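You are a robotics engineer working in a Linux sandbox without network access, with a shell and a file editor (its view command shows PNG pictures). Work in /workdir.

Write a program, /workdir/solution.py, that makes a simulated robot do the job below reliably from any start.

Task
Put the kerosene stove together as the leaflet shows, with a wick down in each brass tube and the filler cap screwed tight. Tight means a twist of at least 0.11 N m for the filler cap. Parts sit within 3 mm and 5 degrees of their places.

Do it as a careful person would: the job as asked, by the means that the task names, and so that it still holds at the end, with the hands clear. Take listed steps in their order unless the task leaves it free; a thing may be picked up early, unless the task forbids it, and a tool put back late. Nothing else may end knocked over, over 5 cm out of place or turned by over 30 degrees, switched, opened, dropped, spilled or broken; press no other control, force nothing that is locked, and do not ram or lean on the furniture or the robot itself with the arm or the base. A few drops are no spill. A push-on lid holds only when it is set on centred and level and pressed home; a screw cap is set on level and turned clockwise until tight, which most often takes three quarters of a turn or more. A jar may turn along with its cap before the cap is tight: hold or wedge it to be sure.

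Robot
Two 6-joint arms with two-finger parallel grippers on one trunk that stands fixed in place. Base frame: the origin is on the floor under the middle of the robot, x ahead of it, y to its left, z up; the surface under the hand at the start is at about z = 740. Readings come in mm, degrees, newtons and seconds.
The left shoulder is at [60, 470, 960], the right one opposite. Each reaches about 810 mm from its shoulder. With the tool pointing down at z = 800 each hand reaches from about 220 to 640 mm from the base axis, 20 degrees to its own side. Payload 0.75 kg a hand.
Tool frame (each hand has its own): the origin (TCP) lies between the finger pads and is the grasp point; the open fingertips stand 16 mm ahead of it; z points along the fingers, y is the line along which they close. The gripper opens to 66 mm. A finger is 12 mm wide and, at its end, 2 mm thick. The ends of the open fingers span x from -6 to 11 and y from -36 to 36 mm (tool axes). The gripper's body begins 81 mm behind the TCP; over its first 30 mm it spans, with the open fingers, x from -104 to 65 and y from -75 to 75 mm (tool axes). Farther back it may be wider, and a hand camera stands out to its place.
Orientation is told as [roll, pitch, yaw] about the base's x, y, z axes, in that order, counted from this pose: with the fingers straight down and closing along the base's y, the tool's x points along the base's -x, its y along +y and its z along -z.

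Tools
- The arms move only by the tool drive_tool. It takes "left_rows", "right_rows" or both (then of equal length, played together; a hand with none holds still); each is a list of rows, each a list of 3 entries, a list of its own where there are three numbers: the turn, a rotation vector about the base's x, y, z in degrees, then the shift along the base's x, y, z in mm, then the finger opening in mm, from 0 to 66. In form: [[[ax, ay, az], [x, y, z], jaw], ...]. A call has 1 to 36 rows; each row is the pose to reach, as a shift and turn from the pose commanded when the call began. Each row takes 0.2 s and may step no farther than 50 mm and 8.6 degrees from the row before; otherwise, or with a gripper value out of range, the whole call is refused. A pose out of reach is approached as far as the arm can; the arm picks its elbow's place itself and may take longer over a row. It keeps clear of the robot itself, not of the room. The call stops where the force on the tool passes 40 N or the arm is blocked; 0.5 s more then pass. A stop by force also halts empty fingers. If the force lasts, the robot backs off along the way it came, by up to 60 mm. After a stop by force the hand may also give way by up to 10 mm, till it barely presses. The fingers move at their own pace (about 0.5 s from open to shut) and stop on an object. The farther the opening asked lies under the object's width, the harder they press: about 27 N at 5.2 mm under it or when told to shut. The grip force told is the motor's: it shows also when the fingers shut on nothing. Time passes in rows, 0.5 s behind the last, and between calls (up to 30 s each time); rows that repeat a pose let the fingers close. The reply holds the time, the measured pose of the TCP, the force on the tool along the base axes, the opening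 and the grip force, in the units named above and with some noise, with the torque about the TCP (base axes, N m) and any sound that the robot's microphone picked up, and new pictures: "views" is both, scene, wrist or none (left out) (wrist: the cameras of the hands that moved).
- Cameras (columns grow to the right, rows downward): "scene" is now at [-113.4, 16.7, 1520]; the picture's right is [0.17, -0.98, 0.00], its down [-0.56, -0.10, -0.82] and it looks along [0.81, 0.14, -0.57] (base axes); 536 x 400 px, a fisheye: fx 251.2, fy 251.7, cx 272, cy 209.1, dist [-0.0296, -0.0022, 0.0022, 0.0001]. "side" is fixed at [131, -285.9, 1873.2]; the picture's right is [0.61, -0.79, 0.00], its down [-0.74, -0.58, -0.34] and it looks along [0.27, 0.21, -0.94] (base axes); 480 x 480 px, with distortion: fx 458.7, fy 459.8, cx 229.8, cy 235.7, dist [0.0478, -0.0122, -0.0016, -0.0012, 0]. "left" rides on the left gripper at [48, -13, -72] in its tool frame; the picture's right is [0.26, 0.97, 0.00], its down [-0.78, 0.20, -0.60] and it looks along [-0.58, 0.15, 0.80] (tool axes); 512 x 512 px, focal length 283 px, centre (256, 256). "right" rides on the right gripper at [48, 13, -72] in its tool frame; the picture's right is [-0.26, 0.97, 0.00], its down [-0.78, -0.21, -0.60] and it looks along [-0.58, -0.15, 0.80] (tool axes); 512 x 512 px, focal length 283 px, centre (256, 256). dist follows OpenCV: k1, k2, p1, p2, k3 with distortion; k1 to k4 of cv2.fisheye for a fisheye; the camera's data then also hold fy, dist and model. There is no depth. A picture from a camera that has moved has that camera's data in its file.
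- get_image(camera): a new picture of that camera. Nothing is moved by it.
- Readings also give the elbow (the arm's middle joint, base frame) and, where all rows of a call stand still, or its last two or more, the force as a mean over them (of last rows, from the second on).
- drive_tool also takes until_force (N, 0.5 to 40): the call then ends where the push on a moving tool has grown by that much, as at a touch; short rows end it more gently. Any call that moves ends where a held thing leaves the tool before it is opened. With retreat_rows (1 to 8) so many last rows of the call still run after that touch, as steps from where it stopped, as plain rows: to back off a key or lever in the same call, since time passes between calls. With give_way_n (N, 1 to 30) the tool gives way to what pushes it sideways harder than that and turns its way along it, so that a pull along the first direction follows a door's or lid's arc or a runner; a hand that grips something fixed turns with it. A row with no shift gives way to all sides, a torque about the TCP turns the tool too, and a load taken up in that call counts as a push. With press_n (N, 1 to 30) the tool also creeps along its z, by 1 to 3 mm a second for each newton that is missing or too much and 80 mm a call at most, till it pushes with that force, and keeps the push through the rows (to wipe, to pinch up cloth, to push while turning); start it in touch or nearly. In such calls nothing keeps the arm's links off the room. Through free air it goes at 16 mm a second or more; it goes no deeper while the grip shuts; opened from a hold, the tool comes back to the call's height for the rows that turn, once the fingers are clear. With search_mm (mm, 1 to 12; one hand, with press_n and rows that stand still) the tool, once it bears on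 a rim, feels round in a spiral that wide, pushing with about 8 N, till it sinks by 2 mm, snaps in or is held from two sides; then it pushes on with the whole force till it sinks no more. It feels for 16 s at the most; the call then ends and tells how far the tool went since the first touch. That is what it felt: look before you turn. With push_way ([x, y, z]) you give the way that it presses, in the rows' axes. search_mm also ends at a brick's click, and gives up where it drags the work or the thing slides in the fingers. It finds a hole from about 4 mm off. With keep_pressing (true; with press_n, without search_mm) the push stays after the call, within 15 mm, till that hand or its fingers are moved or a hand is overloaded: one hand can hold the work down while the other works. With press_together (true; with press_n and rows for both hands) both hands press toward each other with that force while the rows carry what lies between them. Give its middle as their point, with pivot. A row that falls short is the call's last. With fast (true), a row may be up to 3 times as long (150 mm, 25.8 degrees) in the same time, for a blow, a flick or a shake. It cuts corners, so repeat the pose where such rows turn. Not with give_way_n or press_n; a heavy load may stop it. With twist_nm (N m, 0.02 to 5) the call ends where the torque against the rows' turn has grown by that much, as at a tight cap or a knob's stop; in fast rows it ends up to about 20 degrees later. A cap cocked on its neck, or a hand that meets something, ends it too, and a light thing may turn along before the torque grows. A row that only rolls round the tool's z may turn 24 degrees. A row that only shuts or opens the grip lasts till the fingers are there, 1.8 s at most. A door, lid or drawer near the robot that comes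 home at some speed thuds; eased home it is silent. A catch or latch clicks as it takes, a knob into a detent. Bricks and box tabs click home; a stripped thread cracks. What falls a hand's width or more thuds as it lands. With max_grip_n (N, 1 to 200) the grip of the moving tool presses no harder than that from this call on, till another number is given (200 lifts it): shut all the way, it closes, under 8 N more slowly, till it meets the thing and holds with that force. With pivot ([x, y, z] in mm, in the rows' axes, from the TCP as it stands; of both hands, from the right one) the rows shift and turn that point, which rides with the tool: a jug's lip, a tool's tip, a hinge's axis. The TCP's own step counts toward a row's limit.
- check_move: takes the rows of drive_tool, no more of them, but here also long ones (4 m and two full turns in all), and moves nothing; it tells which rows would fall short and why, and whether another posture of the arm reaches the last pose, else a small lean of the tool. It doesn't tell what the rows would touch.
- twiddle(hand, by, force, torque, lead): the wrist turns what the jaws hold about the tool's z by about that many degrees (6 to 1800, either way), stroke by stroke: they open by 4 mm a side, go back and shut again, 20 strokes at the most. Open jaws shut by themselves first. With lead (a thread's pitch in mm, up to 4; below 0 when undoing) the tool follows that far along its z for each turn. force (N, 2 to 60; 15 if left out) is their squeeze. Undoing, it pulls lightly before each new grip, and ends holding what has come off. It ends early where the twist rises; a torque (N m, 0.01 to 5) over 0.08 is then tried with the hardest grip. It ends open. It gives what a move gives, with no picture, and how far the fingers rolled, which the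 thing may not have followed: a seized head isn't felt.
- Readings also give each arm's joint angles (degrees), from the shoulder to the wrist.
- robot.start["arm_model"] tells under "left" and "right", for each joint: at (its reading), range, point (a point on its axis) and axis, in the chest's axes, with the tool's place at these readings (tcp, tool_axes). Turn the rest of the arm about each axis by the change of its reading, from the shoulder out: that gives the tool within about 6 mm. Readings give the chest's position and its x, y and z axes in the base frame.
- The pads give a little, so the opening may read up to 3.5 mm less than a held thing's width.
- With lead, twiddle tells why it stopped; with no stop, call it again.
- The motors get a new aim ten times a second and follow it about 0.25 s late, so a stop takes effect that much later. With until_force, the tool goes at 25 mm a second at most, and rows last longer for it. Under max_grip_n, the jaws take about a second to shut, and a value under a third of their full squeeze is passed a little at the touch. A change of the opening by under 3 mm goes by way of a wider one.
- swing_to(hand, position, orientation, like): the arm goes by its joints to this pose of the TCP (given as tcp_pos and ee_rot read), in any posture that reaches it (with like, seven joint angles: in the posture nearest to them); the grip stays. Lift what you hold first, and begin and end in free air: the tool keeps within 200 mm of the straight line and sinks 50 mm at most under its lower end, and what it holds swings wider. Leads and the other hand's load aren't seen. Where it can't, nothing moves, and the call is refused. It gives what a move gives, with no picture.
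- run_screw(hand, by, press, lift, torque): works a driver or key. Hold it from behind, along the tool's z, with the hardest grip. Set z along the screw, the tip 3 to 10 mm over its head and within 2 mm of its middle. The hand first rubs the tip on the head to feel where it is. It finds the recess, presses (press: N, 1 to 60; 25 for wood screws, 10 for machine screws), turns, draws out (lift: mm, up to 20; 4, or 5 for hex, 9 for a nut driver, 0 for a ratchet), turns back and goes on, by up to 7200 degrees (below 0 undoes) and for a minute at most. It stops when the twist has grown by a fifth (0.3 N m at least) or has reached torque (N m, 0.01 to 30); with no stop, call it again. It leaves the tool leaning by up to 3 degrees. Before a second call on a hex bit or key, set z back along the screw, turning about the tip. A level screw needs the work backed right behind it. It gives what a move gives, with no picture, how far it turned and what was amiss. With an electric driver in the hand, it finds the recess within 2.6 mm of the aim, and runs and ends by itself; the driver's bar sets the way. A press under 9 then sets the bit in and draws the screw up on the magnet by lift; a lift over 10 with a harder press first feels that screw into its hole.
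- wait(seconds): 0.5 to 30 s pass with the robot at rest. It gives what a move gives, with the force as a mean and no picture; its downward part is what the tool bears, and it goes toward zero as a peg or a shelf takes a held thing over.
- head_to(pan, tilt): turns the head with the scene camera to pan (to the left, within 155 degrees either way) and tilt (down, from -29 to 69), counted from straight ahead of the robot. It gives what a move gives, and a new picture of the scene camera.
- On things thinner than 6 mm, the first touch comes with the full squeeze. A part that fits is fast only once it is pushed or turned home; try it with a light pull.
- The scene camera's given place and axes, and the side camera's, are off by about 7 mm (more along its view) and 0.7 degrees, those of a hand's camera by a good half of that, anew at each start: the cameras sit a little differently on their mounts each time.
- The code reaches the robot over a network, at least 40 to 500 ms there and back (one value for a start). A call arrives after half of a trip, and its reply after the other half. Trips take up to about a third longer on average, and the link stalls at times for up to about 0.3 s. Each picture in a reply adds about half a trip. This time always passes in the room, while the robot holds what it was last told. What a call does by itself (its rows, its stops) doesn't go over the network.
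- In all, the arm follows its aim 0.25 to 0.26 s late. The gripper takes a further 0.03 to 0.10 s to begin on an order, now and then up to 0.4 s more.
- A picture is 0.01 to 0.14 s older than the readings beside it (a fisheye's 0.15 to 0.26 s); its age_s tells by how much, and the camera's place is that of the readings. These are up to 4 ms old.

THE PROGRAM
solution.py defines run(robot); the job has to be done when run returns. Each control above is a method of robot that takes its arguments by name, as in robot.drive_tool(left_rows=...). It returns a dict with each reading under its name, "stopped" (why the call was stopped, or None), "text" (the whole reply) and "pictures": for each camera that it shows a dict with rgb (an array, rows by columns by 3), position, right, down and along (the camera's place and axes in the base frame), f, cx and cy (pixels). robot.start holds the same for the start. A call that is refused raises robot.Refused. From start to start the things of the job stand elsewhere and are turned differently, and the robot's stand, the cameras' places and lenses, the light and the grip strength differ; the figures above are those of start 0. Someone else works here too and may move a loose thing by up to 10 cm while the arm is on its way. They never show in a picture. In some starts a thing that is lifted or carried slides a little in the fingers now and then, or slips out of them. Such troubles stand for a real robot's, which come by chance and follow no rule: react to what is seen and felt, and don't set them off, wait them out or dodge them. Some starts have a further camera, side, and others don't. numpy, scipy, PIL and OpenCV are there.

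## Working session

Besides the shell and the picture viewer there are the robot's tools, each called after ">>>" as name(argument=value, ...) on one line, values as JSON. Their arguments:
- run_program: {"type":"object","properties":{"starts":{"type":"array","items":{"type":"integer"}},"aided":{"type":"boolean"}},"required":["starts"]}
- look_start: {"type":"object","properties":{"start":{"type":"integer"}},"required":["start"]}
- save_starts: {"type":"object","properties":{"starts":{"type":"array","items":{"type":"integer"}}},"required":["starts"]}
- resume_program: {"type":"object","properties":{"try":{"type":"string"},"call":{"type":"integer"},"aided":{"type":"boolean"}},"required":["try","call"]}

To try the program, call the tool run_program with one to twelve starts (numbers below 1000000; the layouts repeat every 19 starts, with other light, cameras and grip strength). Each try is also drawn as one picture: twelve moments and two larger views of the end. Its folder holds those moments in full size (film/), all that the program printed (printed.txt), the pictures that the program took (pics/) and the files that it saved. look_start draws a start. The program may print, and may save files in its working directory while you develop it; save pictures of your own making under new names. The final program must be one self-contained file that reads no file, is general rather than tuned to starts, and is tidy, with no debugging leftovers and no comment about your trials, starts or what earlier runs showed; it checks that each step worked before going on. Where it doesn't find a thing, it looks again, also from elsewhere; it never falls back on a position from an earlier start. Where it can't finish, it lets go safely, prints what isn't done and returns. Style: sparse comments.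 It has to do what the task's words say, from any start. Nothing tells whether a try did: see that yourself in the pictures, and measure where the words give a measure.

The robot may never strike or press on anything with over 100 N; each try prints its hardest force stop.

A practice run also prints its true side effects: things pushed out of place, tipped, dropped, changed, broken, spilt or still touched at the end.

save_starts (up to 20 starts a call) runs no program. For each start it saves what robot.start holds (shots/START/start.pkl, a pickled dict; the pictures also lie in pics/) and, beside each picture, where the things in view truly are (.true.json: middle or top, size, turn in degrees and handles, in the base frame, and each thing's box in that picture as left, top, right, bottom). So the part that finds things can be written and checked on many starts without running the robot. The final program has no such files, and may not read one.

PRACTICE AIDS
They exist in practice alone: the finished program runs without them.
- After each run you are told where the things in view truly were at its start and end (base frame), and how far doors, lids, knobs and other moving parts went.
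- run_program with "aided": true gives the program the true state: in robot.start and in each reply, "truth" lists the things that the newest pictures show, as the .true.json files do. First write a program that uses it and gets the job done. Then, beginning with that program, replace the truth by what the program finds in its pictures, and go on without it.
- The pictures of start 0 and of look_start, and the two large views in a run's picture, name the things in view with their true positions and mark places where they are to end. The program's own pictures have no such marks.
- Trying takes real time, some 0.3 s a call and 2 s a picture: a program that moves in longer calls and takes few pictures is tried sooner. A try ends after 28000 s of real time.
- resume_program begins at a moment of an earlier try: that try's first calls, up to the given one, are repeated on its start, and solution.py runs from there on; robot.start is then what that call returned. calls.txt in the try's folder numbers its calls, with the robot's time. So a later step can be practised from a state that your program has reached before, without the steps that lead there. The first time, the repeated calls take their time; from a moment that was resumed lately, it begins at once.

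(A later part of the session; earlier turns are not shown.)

```bash
cd /workdir; cat src/a_geom.py src/b_edges.py src/c_shapes.py
```

```text
"""Assembles the kerosene stove: filler cap, six wicks, two sleeves, heat shield, pan support.

Units are mm and degrees. Edge models of the parts are fitted to the pictures, and one Kalman
filter turns the fits into the places of the parts and the errors of arms and cameras.
"""
import collections
import contextlib
import copy
import functools
import itertools
import math

import cv2
import numpy as np
from scipy.optimize import linear_sum_assignment
from scipy.spatial.transform import Rotation

inv, norm = np.linalg.inv, np.linalg.norm


# ---------------------------------------------------------------- poses

def turn(axis, angle):
    c, s = math.cos(math.radians(angle)), math.sin(math.radians(angle))
    i, j = (axis + 1) % 3, (axis + 2) % 3
    rot = np.eye(3)
    rot[i, i], rot[i, j], rot[j, i], rot[j, j] = c, -s, s, c
    return rot


def pose(rot=None, place=(0, 0, 0)):
    result = np.eye(4)
    if rot is not None:
        result[:3, :3] = rot
    result[:3, 3] = place
    return result


def shift(x=0.0, y=0.0, z=0.0):
    return pose(None, (x, y, z))


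def spin(angle):
    return pose(turn(2, angle))


def to_pose(vector):
    return pose(cv2.Rodrigues(np.radians(np.array(vector[:3], float)))[0], vector[3:])


def to_vector(frame):
    return np.r_[Rotation.from_matrix(frame[:3, :3]).as_rotvec(degrees=True), frame[:3, 3]]


def apply(frame, points):
    return np.asarray(points) @ frame[:3, :3].T + frame[:3, 3]


def unit(vectors):
    return vectors / (norm(vectors, axis=-1, keepdims=True) + 1e-12)


def polar(radius, angle, z=0.0):
    return np.array([radius * math.cos(math.radians(angle)), radius * math.sin(math.radians(angle)), z])


def bearing(vector):
    return math.degrees(math.atan2(vector[1], vector[0]))


def wrap(angle, period=360.0):
    return (angle + period / 2) % period - period / 2


def lean(frame):
    return math.degrees(math.acos(np.clip(frame[2, 2], -1, 1)))


DOWN = np.diag([-1.0, 1.0, -1.0])


def pointing(place, yaw, tilt):
    """Tool pose with the fingers down, leaning by tilt toward the direction yaw."""
    return pose(turn(2, yaw) @ turn(1, -tilt) @ DOWN, place)


# ---------------------------------------------------------------- arm kinematics

AXES = (2, 1, 1, 0, 1, 0)
UPPER_ARM, FOREARM, HAND = np.array([59.55, 0, 300]), 300.0, 199.7
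LINKS = np.array([(0, 0, 0), (0, 0, 0), UPPER_ARM, (FOREARM, 0, 0), (0, 0, 0), (0, 0, 0)])
FLANGE = np.array([[0, 0, 1], [0, 1, 0], [-1, 0, 0.0]])
LOW, HIGH = np.array([-150, -60, 14, -110, 12, -168]), np.array([150, 66, 160, 110, 121, 168])
REACH = 594.0


def chain(shoulder, q):
    """Tool pose, joint places and joint axes."""
    rot, place, places, axes = np.eye(3), shoulder, [], []
    for axis, link, angle in zip(AXES, LINKS, q - np.array([0, 0, 90, 0, 0, 0])):
        place = place + rot @ link
        rot = rot @ turn(axis, angle)
        places.append(place)
        axes.append(rot[:, axis])
    return pose(rot @ FLANGE, place + HAND * rot[:, 0]), np.array(places), np.array(axes)


def solve(shoulder, tool):
    """Joint angles for a tool pose, elbow up; the wrist is drawn in where it is too far."""
    wrist = tool[:3, 3] - HAND * tool[:3, 2] - shoulder
    upper = norm(UPPER_ARM)
    span = np.clip(norm(wrist), 50, upper + FOREARM - 0.5)
    rise = math.degrees(math.atan2(wrist[2], math.hypot(wrist[0], wrist[1])))
    at_shoulder = math.degrees(math.acos((span ** 2 + upper ** 2 - FOREARM ** 2) / (2 * span * upper)))
    at_wrist = math.degrees(math.acos((span ** 2 + FOREARM ** 2 - upper ** 2) / (2 * span * FOREARM)))
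    q0 = bearing(wrist)
    q1 = bearing(UPPER_ARM[::2]) - rise - at_shoulder
    q2 = at_wrist - rise - q1 + 90
    rest = (turn(2, q0) @ turn(1, q1 + q2 - 90)).T @ tool[:3, :3] @ FLANGE.T
    return np.array([q0, q1, q2, bearing((-rest[2, 0], rest[1, 0])),
                     math.degrees(math.acos(np.clip(rest[0, 0], -1, 1))), bearing((rest[0, 2], rest[0, 1]))])


def gravity_load(q):
    """Torque of the arm's own weight on each joint, in N m."""
    tool, places, axes = chain(np.zeros(3), q)
    masses = ((places[2] / 2, 0.8, 2), ((places[2] + places[3]) / 2, 0.8, 3),
              (apply(tool, (-10, 0, -125)), 0.9, 6))
    load = np.zeros(6)
    for centre, mass, joints in masses:
        arm = centre - places[:joints]
        load[:joints] += 0.00981 * mass * (arm[:, 0] * axes[:joints, 1] - arm[:, 1] * axes[:joints, 0])
    return load


# ---------------------------------------------------------------- edge models

# How the inside of an edge differs from its outside, as weights on log red, green and blue.
ANY, COOL, DARK, PALE, BRASS = range(5)
CONTRAST = np.array([(0, 0, 0), (-1, 0, 1), (-0.6, -0.2, 0.2), (-0.1, 0.3, 0.7), (-0.7, 1.7, -1)], np.float32)
UNSIGNED = np.array([(0.3, 0.4, 0.2), (0.6, 0, -0.6), (-0.3, 0.6, -0.3)], np.float32)


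def edges(points, tangents, kind, radius=0.0, facing=(0, 0, 0)):
    """Rows of place, tangent, facing, radius and kind. Seen from outside, the inside is on the left."""
    rows = np.zeros((len(points), 11))
    rows[:, :3], rows[:, 3:6], rows[:, 6:9], rows[:, 9], rows[:, 10] = points, tangents, facing, radius, kind
    return rows


def ring(centre, r, z, count, kind=ANY, side=0, bead=0.0, hole=False):
    """A level circle; side 1 keeps the near part and -1 the far part."""
    out = np.array([polar(1, a) for a in (np.arange(count) + 0.5) * 360 / count])
    tangents = np.cross((0, 0, -1 if hole else 1), out)
    return edges(out * r + (centre[0], centre[1], z), tangents, kind, bead, side * out)


def wall(centre, r, low, high, count, kind=ANY):
    """Both outlines of an upright cylinder."""
    points = np.linspace((centre[0], centre[1], low), (centre[0], centre[1], high), count)
    return np.vstack([edges(points, (0, 0, way), kind, r) for way in (1, -1)])


def line(start, end, count, kind=ANY, facing=(0, 0, 0)):
    start, end = np.array(start, float), np.array(end, float)
    steps = (np.arange(count)[:, None] + 0.5) / count
    return edges(start + steps * (end - start), unit(end - start), kind, 0, facing)


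def solid(centre, r, low, high, bore=0.0):
    return centre[0], centre[1], r, low, high, bore


def hidden(points, eye, solids):
    """Which points lie behind one of the upright cylinders."""
    if not len(solids):
        return np.zeros(len(points), bool)
    x, y, r, low, high, bore = np.array(solids, float).T
    ray = eye - points
    dx, dy = points[:, :1] - x, points[:, 1:2] - y
    a = ray[:, :1] ** 2 + ray[:, 1:2] ** 2 + 1e-9
    b = dx * ray[:, :1] + dy * ray[:, 1:2]
    ends = (np.array([low + 0.4, high - 0.4])[:, None] - points[:, 2:]) / (ray[:, 2:] + 1e-9)
    first, last = np.maximum(ends.min(0), 0.005), np.minimum(ends.max(0), 1)
    nearest = np.clip(-b / a, first, last)
    closest, *farthest = (dx * dx + dy * dy + t * (2 * b + t * a) for t in (nearest, first, last))
    inner = np.minimum(bore + 0.4, r - 0.4)
    return ((first < last) & (closest < (r - 0.4) ** 2) & (np.maximum(*farthest) > inner ** 2)).any(1)


def move_solids(frame, solids):
    result = []
    for x, y, r, low, high, bore in solids:
        foot, top = apply(frame, [(x, y, low), (x, y, high)])
        result.append(solid((foot + top) / 2, r, min(foot[2], top[2]), max(foot[2], top[2]), bore))
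    return result


class Shape:
    """Edges, the solids that hide edges, and the body that the hands keep clear of."""

    def __init__(self, rows, solids=(), body=None):
        self.rows, self.solids, self.body = np.vstack(rows), list(solids), list(body or solids)
        self.height = self.rows[:, 2].max()

    def carrying(self, frame, other):
        rows = other.rows.copy()
        rows[:, :9] = (rows[:, :9].reshape(-1, 3) @ frame[:3, :3].T).reshape(-1, 9)
        rows[:, :3] += frame[:3, 3]
        rows[np.isin(rows[:, 10], (COOL, DARK)), 10] = ANY
        gloom = [solid(MIDDLE, bore - 2, low, 0.6 * high) for _, _, _, low, high, bore in other.solids if bore > 20 < high]
        return Shape([self.rows, rows], self.solids + move_solids(frame, other.solids + gloom))

    def outline(self, eye):
        """The rows with round parts moved out to their outline, and which of them face the eye."""
        rows = self.rows.copy()
        points, tangents, radius = rows[:, :3], rows[:, 3:6], rows[:, 9:10]
        sight = eye - points
        across = sight - tangents * (sight * tangents).sum(1, keepdims=True)
        sine = radius / (norm(across, axis=1, keepdims=True) + 1e-9)
        across = unit(across)
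        points += radius * (sine * across + np.sqrt(np.maximum(1 - sine ** 2, 0)) * np.cross(tangents, across))
        shown = ((sight * rows[:, 6:9]).sum(1) >= 0) & (sine[:, 0] < 0.9)
        return rows, shown & ~hidden(points, eye, self.solids)


# ---------------------------------------------------------------- pictures

class Picture:
    def __init__(self, data):
        left, _, right = np.linalg.svd(np.array([data["right"], data["down"], data["along"]], float).T)
        self.camera = pose(left @ right, data["position"])
        self.focal = np.array([data["f"], data.get("fy", data["f"])], np.float32)
        self.centre = np.array([data["cx"], data["cy"]], np.float32) - 0.5
        self.fisheye = np.array(data["dist"], np.float32) if "fish" in str(data.get("model")) else None
        self.log = np.log(np.asarray(data["rgb"], np.float32)[..., :3] + 10)
        self.free = np.pad(np.ones(np.subtract(self.log.shape[:2], 8), np.uint8), 4)
        self.slopes = {}

    def project(self, points):
        flat, depth = points[..., :2], points[..., 2:]
        if self.fisheye is None:
            return np.where(depth > 5, flat / np.maximum(depth, 5), 99) * self.focal + self.centre
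        off_axis = np.hypot(flat[..., :1], flat[..., 1:]) + 1e-6
        angle = np.arctan2(off_axis, depth)
        bend = 1 + sum(k * angle ** (2 * i + 2) for i, k in enumerate(self.fisheye))
        return flat / off_axis * angle * bend * self.focal + self.centre

    def trace(self, frame, rows):
        """Pixels of edge points, and the unit normals toward their inside."""
        pixels = self.project(apply(frame, rows[:, :3]))
        along = unit(self.project(apply(frame, rows[:, :3] + 0.1 * rows[:, 3:6])) - pixels)
        return pixels, np.c_[along[:, 1], -along[:, 0]]

    @staticmethod
    def sample(image, pixels):
        pixels = np.clip(pixels, -9, 9999).astype(np.float32)
        return cv2.remap(image, pixels, None, cv2.INTER_LINEAR)

    def open_at(self, pixels):
        return self.sample(self.free, pixels[None])[0] > 0

    def strength(self, pixels, normals, kinds, blur, signed):
        """How well the picture shows each edge, for several sets of pixels at once."""
        if blur not in self.slopes:
            smooth = cv2.GaussianBlur(self.log, (0, 0), blur)
            self.slopes[blur] = [cv2.Sobel(smooth, -1, x, 1 - x, scale=math.hypot(blur, 1) / 8) for x in (1, 0)]
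        dx, dy = (self.sample(slope, pixels) for slope in self.slopes[blur])
        nx, ny = normals.T.astype(np.float32)[..., None]
        across, along = dx * nx + dy * ny, dx * ny - dy * nx
        plain, stray = (np.sqrt(cv2.transform(cv2.transform(g, UNSIGNED) ** 2, np.ones((1, 3))))
                        .reshape(pixels.shape[:2]) for g in (across, along))
        if signed:
            coloured = np.einsum("mnc,nc->mn", across, CONTRAST[kinds])
            plain = np.where(kinds == ANY, plain, np.maximum(coloured, 0.15 * plain))
        return plain - 0.5 * stray


def saturate(strength):
    strength = np.maximum(strength, 0) ** 2
    return strength / (strength + 0.05 ** 2)


class Fit:
    """One guess at the pose of a shape in a camera's frame, drawn onto the picture's edges."""

    def __init__(self, picture, shape, frame, spread, signed, screens=()):
        self.picture, self.shape, self.signed, self.screens = picture, shape, signed, screens
        self.prior, self.frame, self.spread = frame, frame, spread
        self.score, self.count, self.support = 0.0, 0, 0.0
        self.information, self.pull = np.zeros((6, 6)), np.zeros(6)

    def visible(self):
        rows, shown = self.shape.outline(inv(self.frame)[:3, 3])
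        points = apply(self.frame, rows[:, :3])
        shown &= self.picture.open_at(self.picture.project(points))
        for back, solids in self.screens:
            shown &= ~hidden(apply(back, points), back[:3, 3], solids)
        return rows[shown]

    def flow(self, rows):
        """Pixel motion of each point for each of the six small moves of the shape."""
        here = self.picture.project(apply(self.frame, rows[:, :3]))
        return np.stack([self.picture.project(apply(self.frame @ to_pose(move), rows[:, :3])) - here
                         for move in 0.01 * np.eye(6)], -1) / 0.01

    def freedom(self, rows):
        """The moves of one sigma that shift the edges independently, and by how many pixels they do."""
        values, vectors = np.linalg.eigh(self.spread)
        root = vectors * np.sqrt(np.maximum(values, 0))
        motion = np.einsum("nij,ni->nj", self.flow(rows), self.picture.trace(self.frame, rows)[1]) @ root
        _, sizes, ways = np.linalg.svd(motion / math.sqrt(len(rows) / 2), full_matrices=False)
        return ways @ root.T, sizes

    def scan(self, step, reach=2.7, keep=4, budget=6000, points=160):
        """Scores a grid of poses within the spread; returns (score, pose) of the best peaks."""
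        rows = self.visible()
        if len(rows) < 8:
            return []
        rows = rows[np.linspace(0, len(rows) - 1, min(len(rows), points)).astype(int)]
        normals = self.picture.trace(self.frame, rows)[1]
        ways, sizes = self.freedom(rows)
        while np.prod(2 * np.round(reach * sizes / step) + 1) > budget:
            step *= 1.1
        ticks = [np.arange(-n, n + 1) * step / (s + 1e-9) for s, n in zip(sizes, np.round(reach * sizes / step))]
        grid = np.stack(np.meshgrid(*ticks), -1).reshape(-1, 6)
        moves = grid @ ways
        rots = (self.frame[:3, :3] @ Rotation.from_rotvec(moves[:, :3], degrees=True).as_matrix()).astype(np.float32)
        places = apply(self.frame, moves[:, 3:]).astype(np.float32)
        points = rows[:, :3].astype(np.float32) @ rots.transpose(0, 2, 1) + places[:, None]
        pixels = self.picture.project(points)
        found = self.picture.strength(pixels, normals, rows[:, 10].astype(int), max(1, round(step / 2)), self.signed)
        free = self.picture.sample(self.picture.free, pixels)
        scores = (saturate(found) * free).sum(1) / np.maximum(free.sum(1), 0.7 * len(rows))
        peaks = []
        while len(peaks) < keep and scores.max() > 0:
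            best = scores.argmax()
            peaks.append((scores[best], self.frame @ to_pose(moves[best])))
            scores[norm((grid - grid[best]) * sizes, axis=1) < 2.5 * step] = 0
        return peaks

    def refine(self, ranges=(5, 3, 3, 2, 2)):
        """Draws the edges in, allowing for a common offset, as contrast makes things look fatter or thinner."""
        stiffness = np.pad(inv(self.spread + 1e-6 * np.eye(6)), (0, 1)) + np.diag([0] * 6 + [2.0])
        for span in ranges:
            rows = self.visible()
            if len(rows) < 8:
                self.score, self.count, self.support = 0.0, 0, 0.0
                return self
            pixels, normals = self.picture.trace(self.frame, rows)
            offsets = np.arange(-span, span + 0.1, 0.5)
            found = self.picture.strength(pixels + offsets[:, None, None] * normals, normals,
                                          rows[:, 10].astype(int), 0.7 if span < 5 else 1, self.signed)
            peak = (found[1:-1] >= found[:-2]) & (found[1:-1] > found[2:])
            worth = peak * saturate(found[1:-1]) * np.exp(-(offsets[1:-1, None] / span) ** 2)
            best, each = worth.argmax(0) + 1, np.arange(len(rows))
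            before, top, after = (found[best + i, each] for i in (-1, 0, 1))
            miss = offsets[best] + 0.25 * np.clip((before - after) / (before - 2 * top + after - 1e-9), -1, 1)
            trust = saturate(top) * peak.any(0)
            slope = np.c_[np.einsum("nij,ni->nj", self.flow(rows), normals), np.ones(len(rows))]
            away, move = np.r_[to_vector(inv(self.prior) @ self.frame), 0], np.zeros(7)
            for _ in range(3):
                weight = trust / (1 + ((miss - slope @ move) / (0.35 * span)) ** 2) ** 2
                information, pull = slope.T @ (slope * weight[:, None]), slope.T @ (weight * miss)
                move = np.linalg.solve(information + stiffness, pull - stiffness @ away)
            share = information[:6, 6] / (information + stiffness)[6, 6]
            self.information = information[:6, :6] - np.outer(share, information[6, :6])
            self.pull = pull[:6] - share * pull[6] - self.information @ move[:6]
            self.frame = self.frame @ to_pose(move[:6])
            self.support = float((trust * np.exp(-((miss - slope @ move) / 1.2) ** 2)).sum())
            self.count, self.score = len(rows), self.support / len(rows)
        return self

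    def turned(self, angle):
        other = copy.copy(self)
        other.prior = other.frame = self.frame @ spin(angle)
        other.spread = play(0.3, 0.3, 3, 1, 1, 1)
        return other

    def merit(self):
        """Edges that are found speak for a fit, and those that are missing against it."""
        return self.support - 0.35 * self.count

    def surprise(self):
        away = to_vector(inv(self.prior) @ self.frame)
        return float(away @ np.linalg.solve(self.spread + 1e-6 * np.eye(6), away))


def best_fit(guess, reach=2.7):
    rows = guess.visible()
    blur = guess.freedom(rows)[1][2] if len(rows) >= 8 else 0
    wide = [span for span in (20, 16, 12, 8) if span < 8 * blur]
    fits = []
    for i, (_, peak) in enumerate(guess.scan(2.5, reach, 4 + len(wide))):
        for ranges in [wide] + [[]] * (len(wide) > 0 and i < 3):
            fits.append(copy.copy(guess))
            fits[-1].frame = peak
            fits[-1].refine(ranges + [5, 3])
    return max(fits, key=lambda fit: fit.score - 0.004 * fit.surprise(), default=guess).refine((3, 2, 2))


# ---------------------------------------------------------------- the stove's parts

MIDDLE = (0, 0)
NECK = polar(91.2, 0)
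POST_ANGLES = (60, 180, 300)
POSTS = [polar(91.2, a) for a in POST_ANGLES]
TUBES = [polar(33.7, 30 + 60 * i) for i in range(6)]
HOLES = [np.array([x, y, 0.0]) for x in (-36, 0, 36) for y in (-20, 20)]


def tank_shape():
    rows = [ring(MIDDLE, 113, 50.4, 60, COOL, -1), ring(MIDDLE, 113, 50.4, 40, ANY, 1), ring(MIDDLE, 106.9, 56.3, 50),
            ring(MIDDLE, 112.2, 0, 70, COOL, 1), ring(MIDDLE, 66.4, 93.1, 50, ANY, -1),
            ring(MIDDLE, 66.4, 90, 50, ANY, 1), ring(MIDDLE, 56.3, 101.9, 40), ring(MIDDLE, 59.7, 99.9, 30, ANY, 1),
            ring(MIDDLE, 41.5, 101.9, 30), ring(MIDDLE, 44.8, 99.9, 24, ANY, 1), ring(MIDDLE, 19.9, 103, 24),
            ring(NECK, 7.7, 72.2, 14, BRASS, hole=True), ring(NECK, 10.9, 71.1, 20, BRASS, -1),
            wall(NECK, 10.9, 59, 69, 4, BRASS), ring(NECK, 10.9, 56.3, 16, BRASS, 1)]
    deck = [solid(MIDDLE, 106.9, 0, 56.3), solid(NECK, 10.9, 56, 71.1)]
    solids = [solid(MIDDLE, 110, 0, 50.4), solid(MIDDLE, 66.4, 90, 93.1), solid(MIDDLE, 56.3, 93, 101.9, 56.3),
              solid(MIDDLE, 41.5, 93, 101.9, 41.5), solid(MIDDLE, 19.9, 93, 103)]
    for tube in TUBES:
        rows += [ring(tube, 7.45, 103.8, 10), ring(tube, 5.2, 102.8, 8)]
        solids.append(solid(tube, 7.45, 56, 103.8, 5.2))
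    for post in POSTS:
        rows += [wall(post, 7.24, 62, 186, 14, DARK), wall(post, 3.8, 193, 199, 3, DARK), ring(post, 7.24, 190, 8)]
        solids += [solid(post, 7.24, 56, 190), solid(post, 3.8, 190, 201)]
    return Shape(rows, deck + solids, solids)


def cap_shape():
    return Shape([ring(MIDDLE, 13.1, 14.5, 44, BRASS, -1, 1.5), wall(MIDDLE, 14.6, 2, 13, 5, BRASS),
                  ring(MIDDLE, 14.6, 0.2, 44, BRASS, 1)], [solid(MIDDLE, 14.4, 0, 15)])


def wick_shape():
    return Shape([wall(MIDDLE, 4.8, 3, 53, 14, PALE), ring(MIDDLE, 2.85, 54, 10, PALE, -1, 2),
                  ring(MIDDLE, 2.85, 2, 10, PALE, 1, 2)], [solid(MIDDLE, 4.7, 1.5, 54.5)])


def block_shape():
    rows, corners = [ring(hole, 6, 26, 10, DARK) for hole in HOLES], [(54, -37), (54, 37), (-54, 37), (-54, -37)]
    for start, end in zip(corners, corners[1:] + corners[:1]):
        out = (end[1] - start[1], start[0] - end[0], 0)
        rows += [line((*start, 26), (*end, 26), 9), line((*start, 0), (*end, 0), 5, ANY, out)]
    return Shape(rows, [solid(hole, 16, 0, 26.3) for hole in HOLES], [solid((x, 0), 46, 0, 26) for x in (-27, 27)])


def narrow_shape():
    return Shape([ring(MIDDLE, 27.8, 72.9, 48, COOL, -1), ring(MIDDLE, 27.8, 71.2, 40, ANY, 1),
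                  wall(MIDDLE, 24.4, 4, 68, 14, COOL), ring(MIDDLE, 24.4, 0, 40, COOL, 1)],
                 [solid(MIDDLE, 24.4, 0, 71.2), solid(MIDDLE, 27.8, 71.2, 72.9)])


def wide_shape():
    return Shape([ring(MIDDLE, 48.15, 76, 72, ANY, -1), ring(MIDDLE, 46.2, 76, 72, ANY, 1),
                  wall(MIDDLE, 47.6, 6, 70, 16, COOL), ring(MIDDLE, 48.3, 0.7, 72, COOL, 1),
                  ring(MIDDLE, 46.2, 0.7, 48, COOL, -1, hole=True)], [solid(MIDDLE, 46.5, 0, 75, 46.5)])


def shield_shape():
    return Shape([ring(MIDDLE, 62.7, 92, 72, ANY, -1), ring(MIDDLE, 61, 92, 72, ANY, 1),
                  ring(MIDDLE, 61, 88.2, 48, COOL, -1), ring(MIDDLE, 62.7, 88.2, 48, COOL, 1, hole=True),
                  wall(MIDDLE, 62, 6, 86, 16, COOL), ring(MIDDLE, 62.3, 4.4, 72, COOL, 1),
                  ring(MIDDLE, 61, 4.4, 48, COOL, -1, hole=True)], [solid(MIDDLE, 61.2, 0, 91, 61.2)])


def support_shape():
    rows = [ring(MIDDLE, 78.6, 4.7, 60, DARK, -1), ring(MIDDLE, 78.6, 0, 60, DARK, 1),
            ring(MIDDLE, 67.5, 4.7, 60, DARK, 1, hole=True), ring(MIDDLE, 67.5, 0, 60, DARK, -1, hole=True)]
    eyes = [solid(post, 11.3, 0, 8) for post in POSTS]
    for post in POSTS:
        rows += [ring(post, 11.3, 8.1, 18, DARK, -1), ring(post, 11.3, 0, 18, DARK, 1), ring(post, 4.55, 8.1, 8)]
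    for angle in range(30, 360, 60):
        a, b, c, d = apply(spin(angle), [(42, -1.7, 22), (76.8, -1.7, 22), (76.8, 1.7, 22), (42, 1.7, 22)])
        rows += [line(a, b, 5, DARK, polar(1, angle + 90)), line(c, d, 5, DARK, polar(1, angle - 90))]
    return Shape(rows, eyes + [solid(MIDDLE, 78.6, 0, 4.7, 67.5)], eyes + [solid(MIDDLE, 79, 0, 22)])
```

```bash
cd /workdir; cat src/d_hand.py src/e_filter.py src/f_arm.py src/g_world.py
```

```text
# ---------------------------------------------------------------- the hand

PAD = np.array([3.5, 0, 7.0])


def camera_mount(side):
    right = unit(np.array([-0.2556 * side, 0.9668, 0]))
    along = np.array([-0.5773, -0.1526 * side, 0.8021])
    along = unit(along - right * (along @ right))
    return pose(np.c_[right, np.cross(along, right), along], (48.4, 12.7 * side, -72.45))


def finger_shape(opening):
    rows = []
    for way in (1, -1):
        for start, end, count in (((16.4, 16.1, -19), (9.95, 3.3, 12), 18), ((8.5, 0, 13.7), (1.3, -0.2, 13.4), 8),
                                  ((-0.2, -0.1, 12), (-17, 4.55, -35), 18)):
            ends = [(x, way * (opening / 2 + y), z) for x, y, z in (start, end)]
            rows.append(line(*ends[::way], count, DARK))
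    return Shape(rows)


# Cross sections of a finger: z, lowest and highest x, thickness.
FINGER = np.array([(15, 0, 10, 2.5), (-28, -15, 18.5, 20), (-50, -23, 25, 42), (-80, -23, 25, 42)])
# Rail, wrist, housing and camera: their spans in x, y and z.
HAND_BOXES = [((-28, 28), (-76, 76), (-110, -78)), ((-38, 38), (-38, 38), (-250, -110)),
              ((-112, -30), (-30, 30), (-145, -100)), ((28, 72), (-30, 30), (-115, -65))]


def finger_corners(section, opening, way):
    z, low, high, thick = section
    return [(x, way * (opening / 2 + y), z) for x in (low, high) for y in (0, thick)]


def cover_hand(picture, tool_in_camera, opening, boxes=()):
    pieces = [finger_corners(FINGER[k], opening, way) + finger_corners(FINGER[k + 1], opening, way)
              for way in (1, -1) for k in range(3)]
    for corners in pieces + [list(itertools.product(*box)) for box in boxes]:
        points = apply(tool_in_camera, corners)
        points[:, 2] = np.maximum(points[:, 2], 6)
        hull = cv2.convexHull(np.round(picture.project(points)).astype(np.int32))
        cv2.fillConvexPoly(picture.free, hull, 0)
        cv2.polylines(picture.free, [hull], True, 0, 7)


def hand_balls(side, opening):
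    """Balls (x, y, z, r) that cover fingers, rail, housing, wrist and camera."""
    balls = []
    for way, z in itertools.product((1, -1), (15, 8, 0, -10, -20, -30, -42, -55, -68)):
        section = [np.interp(-z, -FINGER[:, 0], column) for column in FINGER.T]
        section[3] = min(section[3], 28)
        balls += [(*corner, 0.5) for corner in finger_corners(section, opening, way)]
        balls.append(((section[1] + section[2]) / 2, way * (opening / 2 + section[3]), z, 0.5))
    balls += [(x, y, z, 8) for x in (-20, 0, 20) for y in np.linspace(-68, 68, 11) for z in (-86, -102)]
    balls += [(x, y, z, 10) for x in range(-102, -20, 18) for y in (-17, 17) for z in (-110, -135)]
    balls += [(0, 0, z, 38) for z in (-125, -155, -185, -210)]
    balls += [(56, 15 * side, -82, 15), (40, 10 * side, -100, 16)]
    return np.array(balls, float)


def gap(balls, solids):
    """Least distance between balls and upright cylinders."""
    x, y, r, low, high, bore = np.asarray(solids, float).T
    out = np.hypot(balls[:, :1] - x, balls[:, 1:2] - y)
    out = np.maximum(out - r, np.where(bore > 0, bore - out, -r))
    up = np.maximum(low - balls[:, 2:3], balls[:, 2:3] - high)
    distance = np.hypot(np.maximum(out, 0), np.maximum(up, 0)) + np.minimum(np.maximum(out, up), 0)
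    return float((distance - balls[:, 3:]).min())


# ---------------------------------------------------------------- what is known

TABLE = 740.0


def play(*sigmas):
    return np.diag(np.square(sigmas, dtype=float))


class Filter:
    """Kalman filter whose users each claim a slice of the state."""

    def __init__(self):
        self.x, self.cov = np.zeros(0), np.zeros((0, 0))

    def claim(self, sigmas):
        part = slice(len(self.x), len(self.x) + len(sigmas))
        self.x, self.cov = np.pad(self.x, (0, len(sigmas))), np.pad(self.cov, (0, len(sigmas)))
        self.fade(part, 0, sigmas)
        return part

    def fade(self, part, kept, sigmas):
        self.x[part] *= kept
        self.cov[part] *= kept
        self.cov[:, part] *= kept
        self.cov[part, part] += play(*sigmas) * (1 - kept ** 2)

    def linearize(self, predict, parts, x):
        frame = predict(x)
        back, slope = inv(frame), np.zeros((6, len(x)))
        for i in itertools.chain(*(range(part.start, part.stop) for part in parts)):
            nudged = x.copy()
            nudged[i] += 1e-3
            step = back @ predict(nudged)
            slope[:, i] = np.r_[np.degrees([step[2, 1], step[0, 2], step[1, 0]]), step[:3, 3]] / 1e-3
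        return frame, slope

    def expect(self, predict, parts):
        frame, slope = self.linearize(predict, parts, self.x)
        return frame, slope @ self.cov @ slope.T

    def update(self, predict, parts, fit):
        soften = inv(np.eye(6) + fit.information @ np.diag([0.1, 0.1, 0.1, 0.15, 0.15, 0.15]) ** 2)
        information, pull, x = soften @ fit.information, soften @ fit.pull, self.x
        for _ in range(3):
            frame, slope = self.linearize(predict, parts, x)
            gain = self.cov @ slope.T @ inv(np.eye(6) + information @ slope @ self.cov @ slope.T)
            x = self.x + gain @ (pull - information @ (to_vector(inv(fit.frame) @ frame) + slope @ (self.x - x)))
        cov = self.cov - gain @ information @ slope @ self.cov
        self.x, self.cov = x, (cov + cov.T) / 2


# ---------------------------------------------------------------- an arm

class Arm:
    """Moves in true poses: it allows for the calibration error, the sag and the joints' friction."""
    WANDER = (0.25, 0.25, 0.25, 0.8, 0.8, 0.8)

    def __init__(self, robot, name, belief):
        self.robot, self.name, self.belief = robot, name, belief
        self.side = 1 if name == "right" else -1
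        signs = np.array([self.side, 1, 1, self.side, 1, self.side])
        angles = np.delete(robot.start[name + "_joint angles"], 2) * signs
        self.shoulder = np.round((robot.start[name + "_tcp_pos"] - chain(np.zeros(3), angles)[0][:3, 3]) / 5) * 5
        self.errors = belief.claim([2] * 6 + [0, 0.15, 0.2, 1, 1, 0] + [0.3, 0.3, 0.3, 2, 2, 2])
        self.mount = belief.claim([0.35, 0.35, 0.35, 2.5, 2.5, 4.2])
        self.wander = belief.claim(self.WANDER)
        self.parts = [self.errors, self.mount, self.wander]
        self.q, self.jaw, self.held, self.force = angles, 66.0, None, np.zeros(3)
        self.band = np.r_[np.zeros(6), 0.3, 0.85, 0.5, 0.15, 0.2, 0.2]
        self.band_cov = np.diag([0.5] * 6 + [0.1, 0.15, 0.1, 0.05, 0.05, 0.05]) ** 2
        self.read(robot.start)
        self.aim = self.command(self.q, 0)

    def read(self, reply):
        rot = Rotation.from_euler("xyz", reply[self.name + "_ee_rot"], degrees=True).as_matrix() @ DOWN
        self.read_pose(pose(rot, reply[self.name + "_tcp_pos"]))
        self.opening, self.grip = reply[self.name + "_opening"], reply[self.name + "_grip_force"]
        self.force, self.torque = np.array(reply[self.name + "_force"]), np.array(reply[self.name + "_torque"])

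    def read_pose(self, tool):
        q = solve(self.shoulder, tool)
        self.belief.fade(self.wander, math.exp(-norm((q - self.q) * (1, 1, 1, 0.5, 0.5, 0.5)) / 50), self.WANDER)
        self.q = q

    def tool(self, q=None, x=None):
        q, x = self.q if q is None else q, self.belief.x if x is None else x
        offsets, bending, base = x[self.errors].reshape(3, 6)
        reach = chain(np.zeros(3), q + offsets + bending * (gravity_load(q) - (0, 6.5, 3.8, 0, 0, 0)))[0]
        return shift(*self.shoulder) @ to_pose(base) @ reach @ to_pose(x[self.wander])

    def camera(self, x=None):
        """The camera in the tool's frame."""
        return camera_mount(self.side) @ to_pose((self.belief.x if x is None else x)[self.mount])

    def joints(self, tool, rounds=3):
        """The readings at which the hand truly stands at this pose."""
        q = solve(self.shoulder, tool)
        for _ in range(rounds):
            q = solve(self.shoulder, chain(self.shoulder, q)[0] @ inv(self.tool(q)) @ tool)
        return q

    def command(self, q, way):
        sag = gravity_load(q) * (0, 0.13, 0.16, 0.3, 0.3, 0)
        return chain(self.shoulder, q - sag + self.band[:6] + way * self.band[6:])[0]

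    def send(self, aims, **options):
        reply = None
        for first in range(0, len(aims), 36):
            batch = aims[first:first + 36]
            rows = [[Rotation.from_matrix(aim[:3, :3] @ self.aim[:3, :3].T).as_rotvec(degrees=True).tolist(),
                     (aim[:3, 3] - self.aim[:3, 3]).tolist(), float(self.jaw)] for aim in batch]
            reply = self.robot.drive_tool(**{self.name + "_rows": rows}, **options)
            self.read(reply)
            self.aim = batch[-1]
            if reply["stopped"]:
                self.aim = self.command(self.q, 0)
                self.band_cov[:6, :6] += np.eye(6)
                return reply["stopped"]
        return None

    def follow(self, path, pace=30.0, touching=False, **options):
        """Runs through joint poses, pushing each joint past its friction and relaxing it at the end."""
        steps, last = [], self.q
        for q in path:
            move = to_vector(inv(chain(self.shoulder, last)[0]) @ chain(self.shoulder, q)[0])
            size = max(norm(move[3:]), 6 * norm(move[:3]), 6 * np.abs(q - last).max())
            steps += list(np.linspace(last, q, int(size / pace) + 2)[1:])
            last = q
        before = steps[-2] if len(steps) > 1 else self.q
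        steps[-1:] = [before + 0.6 * (last - before), before + 0.9 * (last - before), last]
        aims, way, previous, start = [], np.zeros(6), self.q, self.q
        for q in steps:
            moving = np.abs(q - previous) > 0.025
            way, previous = np.where(moving, np.sign(q - previous), way), np.where(moving, q, previous)
            aims.append(self.command(q, way))
        aims += [aims[-1], self.command(last, 0.75 * way)]
        stopped = self.send(self.limit(aims), **options)
        if not stopped and not touching:
            self.learn(way, last - self.q, norm(last - start))
        return stopped

    def limit(self, aims):
        """Splits steps that are too long for one row."""
        result, last = [], self.aim
        for aim in aims:
            move = to_vector(inv(last) @ aim)
            pieces = int(max(norm(move[:3]) / 8, norm(move[3:]) / 46)) + 1
            result += [last @ to_pose(move * i / pieces) for i in range(1, pieces)] + [aim]
            last = aim
        return result

    def learn(self, way, short, travel):
        """Updates the middle and the width of each joint's dead band from what a move fell short by."""
        self.band_cov += np.diag([0.015 ** 2 + (0.004 * travel) ** 2] * 6 + [0.002 ** 2 + (0.0002 * travel) ** 2] * 6)
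        tool, places, axes = chain(self.shoulder, self.q)
        to_joints = inv(np.c_[axes, np.radians(np.cross(axes, tool[:3, 3] - places))].T)
        noise = to_joints @ np.diag([0.25] * 3 + [0.6] * 3) ** 2 @ to_joints.T
        moved = way != 0
        sense = np.c_[np.eye(6), np.diag(way)][moved]
        gain = self.band_cov @ sense.T @ inv(sense @ self.band_cov @ sense.T + noise[moved][:, moved])
        self.band += gain @ np.clip(short[moved], -2, 2)
        self.band_cov -= gain @ sense @ self.band_cov
        self.band[6:] = np.clip(self.band[6:], 0.05, 1.4)

    def straight(self, goal, start=None):
        start = self.tool() if start is None else start
        rotation = Rotation.from_matrix(goal[:3, :3] @ start[:3, :3].T).as_rotvec()
        move = goal[:3, 3] - start[:3, 3]
        pieces = int(max(norm(move) / 20, np.degrees(norm(rotation)) / 6)) + 1
        return [self.joints(pose(Rotation.from_rotvec(rotation * t).as_matrix() @ start[:3, :3],
                                 start[:3, 3] + move * t)) for t in np.arange(1, pieces + 1) / pieces]

    def settle(self, goal, within=0.6, tries=5):
        """Corrects until the readings put the hand at the goal; height and turn matter less."""
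        for _ in range(tries):
            tool = self.tool()
            miss, turned = goal[:3, 3] - tool[:3, 3], norm(to_vector(inv(goal) @ tool)[:3])
            if norm(miss[:2]) < within and abs(miss[2]) < 2.5 * within and turned < 0.5 + within:
                return True
            self.follow(self.straight(goal), 10)
        return False

    def set_jaw(self, opening, **options):
        self.jaw = opening
        self.send([self.aim] * 3, **options)

    def columns(self, q):
        """Upright cylinders that cover forearm, hand and load, and all the air above them."""
        tool, places = self.tool(q), chain(self.shoulder, q)[1]
        hand = apply(tool, [(0, 0, -15), (0, 42, -90), (0, -42, -90), (35, 0, -90), (-75, 0, -120), (0, 0, -140)])
        solids = [solid(place, 42, place[2] - 42, 0) for place in (*hand, *np.linspace(places[2], places[4], 6))]
        if self.held:
            solids += move_solids(tool @ self.held.local(), self.held.shape.body)
        return [solid((x, y), r, low, 2000) for x, y, r, low, _, _ in solids]

    def strain(self, tool):
        """Zero for an easy pose, over one for a pose out of reach."""
        q = self.joints(tool, 1)
        span = norm(chain(np.zeros(3), q)[1][-1])
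        return max(0, 1 + (span - REACH) / 40, 1 - min((q - LOW).min(), (HIGH - q).min()) / 15)


# ---------------------------------------------------------------- things and how they are seen

class Thing:
    """A rigid thing whose pose is kept relative to its carrier: the table, a hand, the block or the tank."""

    def __init__(self, name, shape, belief, period=0):
        self.name, self.shape, self.belief, self.period = name, shape, belief, period
        self.state = belief.claim([0] * 6)
        self.carrier, self.offset, self.known, self.heading = None, np.eye(4), False, None

    @property
    def parts(self):
        return [self.state] + (self.carrier.parts if self.carrier else [])

    @property
    def place(self):
        return self.pose()[:3, 3]

    def local(self, x=None):
        return self.offset @ to_pose((self.belief.x if x is None else x)[self.state])

    def pose(self, x=None):
        if self.carrier is None:
            return self.local(x)
        return (self.carrier.tool(x=x) if isinstance(self.carrier, Arm) else self.carrier.pose(x)) @ self.local(x)

    def put(self, carrier, offset, sigmas):
        self.carrier, self.offset, self.known = carrier, offset, True
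        self.belief.fade(self.state, 0, sigmas)

    def stand(self, frame, doubt, turned=5):
        self.put(None, shift(frame[0, 3], frame[1, 3], TABLE) @ spin(bearing(frame[:3, 0])),
                 (0.02, 0.02, turned if self.period else 0.02, doubt, doubt, 0.1))

    def doubt(self, spread):
        self.offset = self.local()
        self.belief.x[self.state] = 0
        self.belief.cov[self.state, self.state] += spread

    def nudge(self, distance):
        """Allows for the thing having been pushed along the table by about that much."""
        self.doubt(play(0, 0, distance / 2 * (self.period > 0), distance, distance, 0))

    def sliding(self, angle, distance):
        """The play of a held thing that swivels and slides between the pads."""
        moves = shift(*PAD) @ pose(turn(1, angle)) @ shift(*-PAD), shift(x=distance), shift(z=distance)
        moves = np.array([to_vector(inv(self.local()) @ move @ self.local()) for move in moves])
        return moves.T @ moves + play(1, 1, self.period > 0, 0.5, 0.5, 0.5)


class View:
    """A picture together with the uncertain pose of the camera that took it."""

    def __init__(self, data, arm=None, error=None):
        self.picture, self.arm, self.error = Picture(data), arm, error
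        if arm:
            arm.read_pose(self.picture.camera @ inv(camera_mount(arm.side)))
            cover_hand(self.picture, inv(arm.camera()), arm.opening)

    def camera(self, x):
        return self.arm.tool(x=x) @ self.arm.camera(x) if self.arm else self.picture.camera @ to_pose(x[self.error])

    def model(self, thing):
        """The thing's pose in the camera's frame as a function of the state, and the states that matter."""
        if self.arm and thing.carrier is self.arm:
            return lambda x: inv(self.arm.camera(x)) @ thing.local(x), [self.arm.mount, thing.state]
        own = self.arm.parts if self.arm else [self.error]
        return lambda x: inv(self.camera(x)) @ thing.pose(x), own + thing.parts


class World:
    def __init__(self, robot):
        self.robot, self.belief = robot, Filter()
        self.arms = [Arm(robot, name, self.belief) for name in ("right", "left")]
        self.head_error = self.belief.claim([0.5, 0.5, 0.5, 4, 4, 7])
        self.tank = Thing("tank", tank_shape(), self.belief, 120)
        self.block = Thing("wick block", block_shape(), self.belief, 180)
        self.cap = Thing("filler cap", cap_shape(), self.belief)
        self.narrow = Thing("narrow sleeve", narrow_shape(), self.belief)
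        self.wide = Thing("wide sleeve", wide_shape(), self.belief)
        self.shield = Thing("heat shield", shield_shape(), self.belief)
        self.support = Thing("pan support", support_shape(), self.belief, 120)
        self.wicks = [Thing("wick", wick_shape(), self.belief) for _ in HOLES]
        for wick, hole in zip(self.wicks, HOLES):
            wick.put(self.block, shift(hole[0], hole[1], 6), (0.3, 0.3, 0, 0.2, 0.2, 0.1))
        self.things = [self.tank, self.shield, self.block, self.support, self.wide, self.narrow, self.cap] + self.wicks

    def present(self):
        return [thing for thing in self.things if thing.known and getattr(thing.carrier, "known", True)]

    def guess(self, view, thing):
        """Where a thing, with all that it carries, is expected in a picture."""
        back, shape, screens = view.camera(self.belief.x), thing.shape, []
        for other in self.present():
            if other is not thing and other.carrier is not thing:
                screens.append((inv(other.pose()) @ back, other.shape.solids))
        for other in self.things:
            if other.known and other.carrier is thing:
                shape = shape.carrying(other.local(), other.shape)
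        frame, spread = self.belief.expect(*view.model(thing))
        signed = thing.carrier is None or thing in self.wicks and thing.carrier is not view.arm
        return Fit(view.picture, shape, frame, spread, signed, screens)

    def match(self, view, thing, least=0.4):
        """Looks for a thing near where it is expected and learns from it; None if it is out of sight."""
        guess = self.guess(view, thing)
        return self.accept(view, thing, best_fit(guess), least) if len(guess.visible()) >= 12 else None

    def accept(self, view, thing, fit, least):
        if fit.score < least or fit.surprise() > 30:
            return False
        self.belief.update(*view.model(thing), fit)
        thing.heading = bearing(thing.pose()[:3, 0])
        return True

    def other(self, arm):
        return self.arms[arm is self.arms[0]]

    def view(self, arm):
        view, other = View(self.robot.get_image(camera=arm.name)["pictures"][arm.name], arm), self.other(arm)
        frame = inv(view.camera(self.belief.x)) @ other.tool()
        if frame[2, 3] > 100:
            cover_hand(view.picture, frame, other.opening, HAND_BOXES)
        return view

    def calibrate_mount(self, views):
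        """Finds how the camera sits on the hand from the open fingers, which stay sharp in a mean picture."""
        arm, picture = views[0].arm, copy.copy(views[0].picture)
        picture.log, picture.slopes = np.mean([view.picture.log for view in views], 0), {}
        picture.free = np.pad(np.ones(np.subtract(picture.free.shape, 8), np.uint8), 4)
        model = (lambda x: inv(arm.camera(x)), [arm.mount])
        fit = best_fit(Fit(picture, finger_shape(arm.opening), *self.belief.expect(*model), True), reach=3.6)
        if fit.score > 0.45:
            self.belief.update(*model, fit)
        return fit.score > 0.45
```

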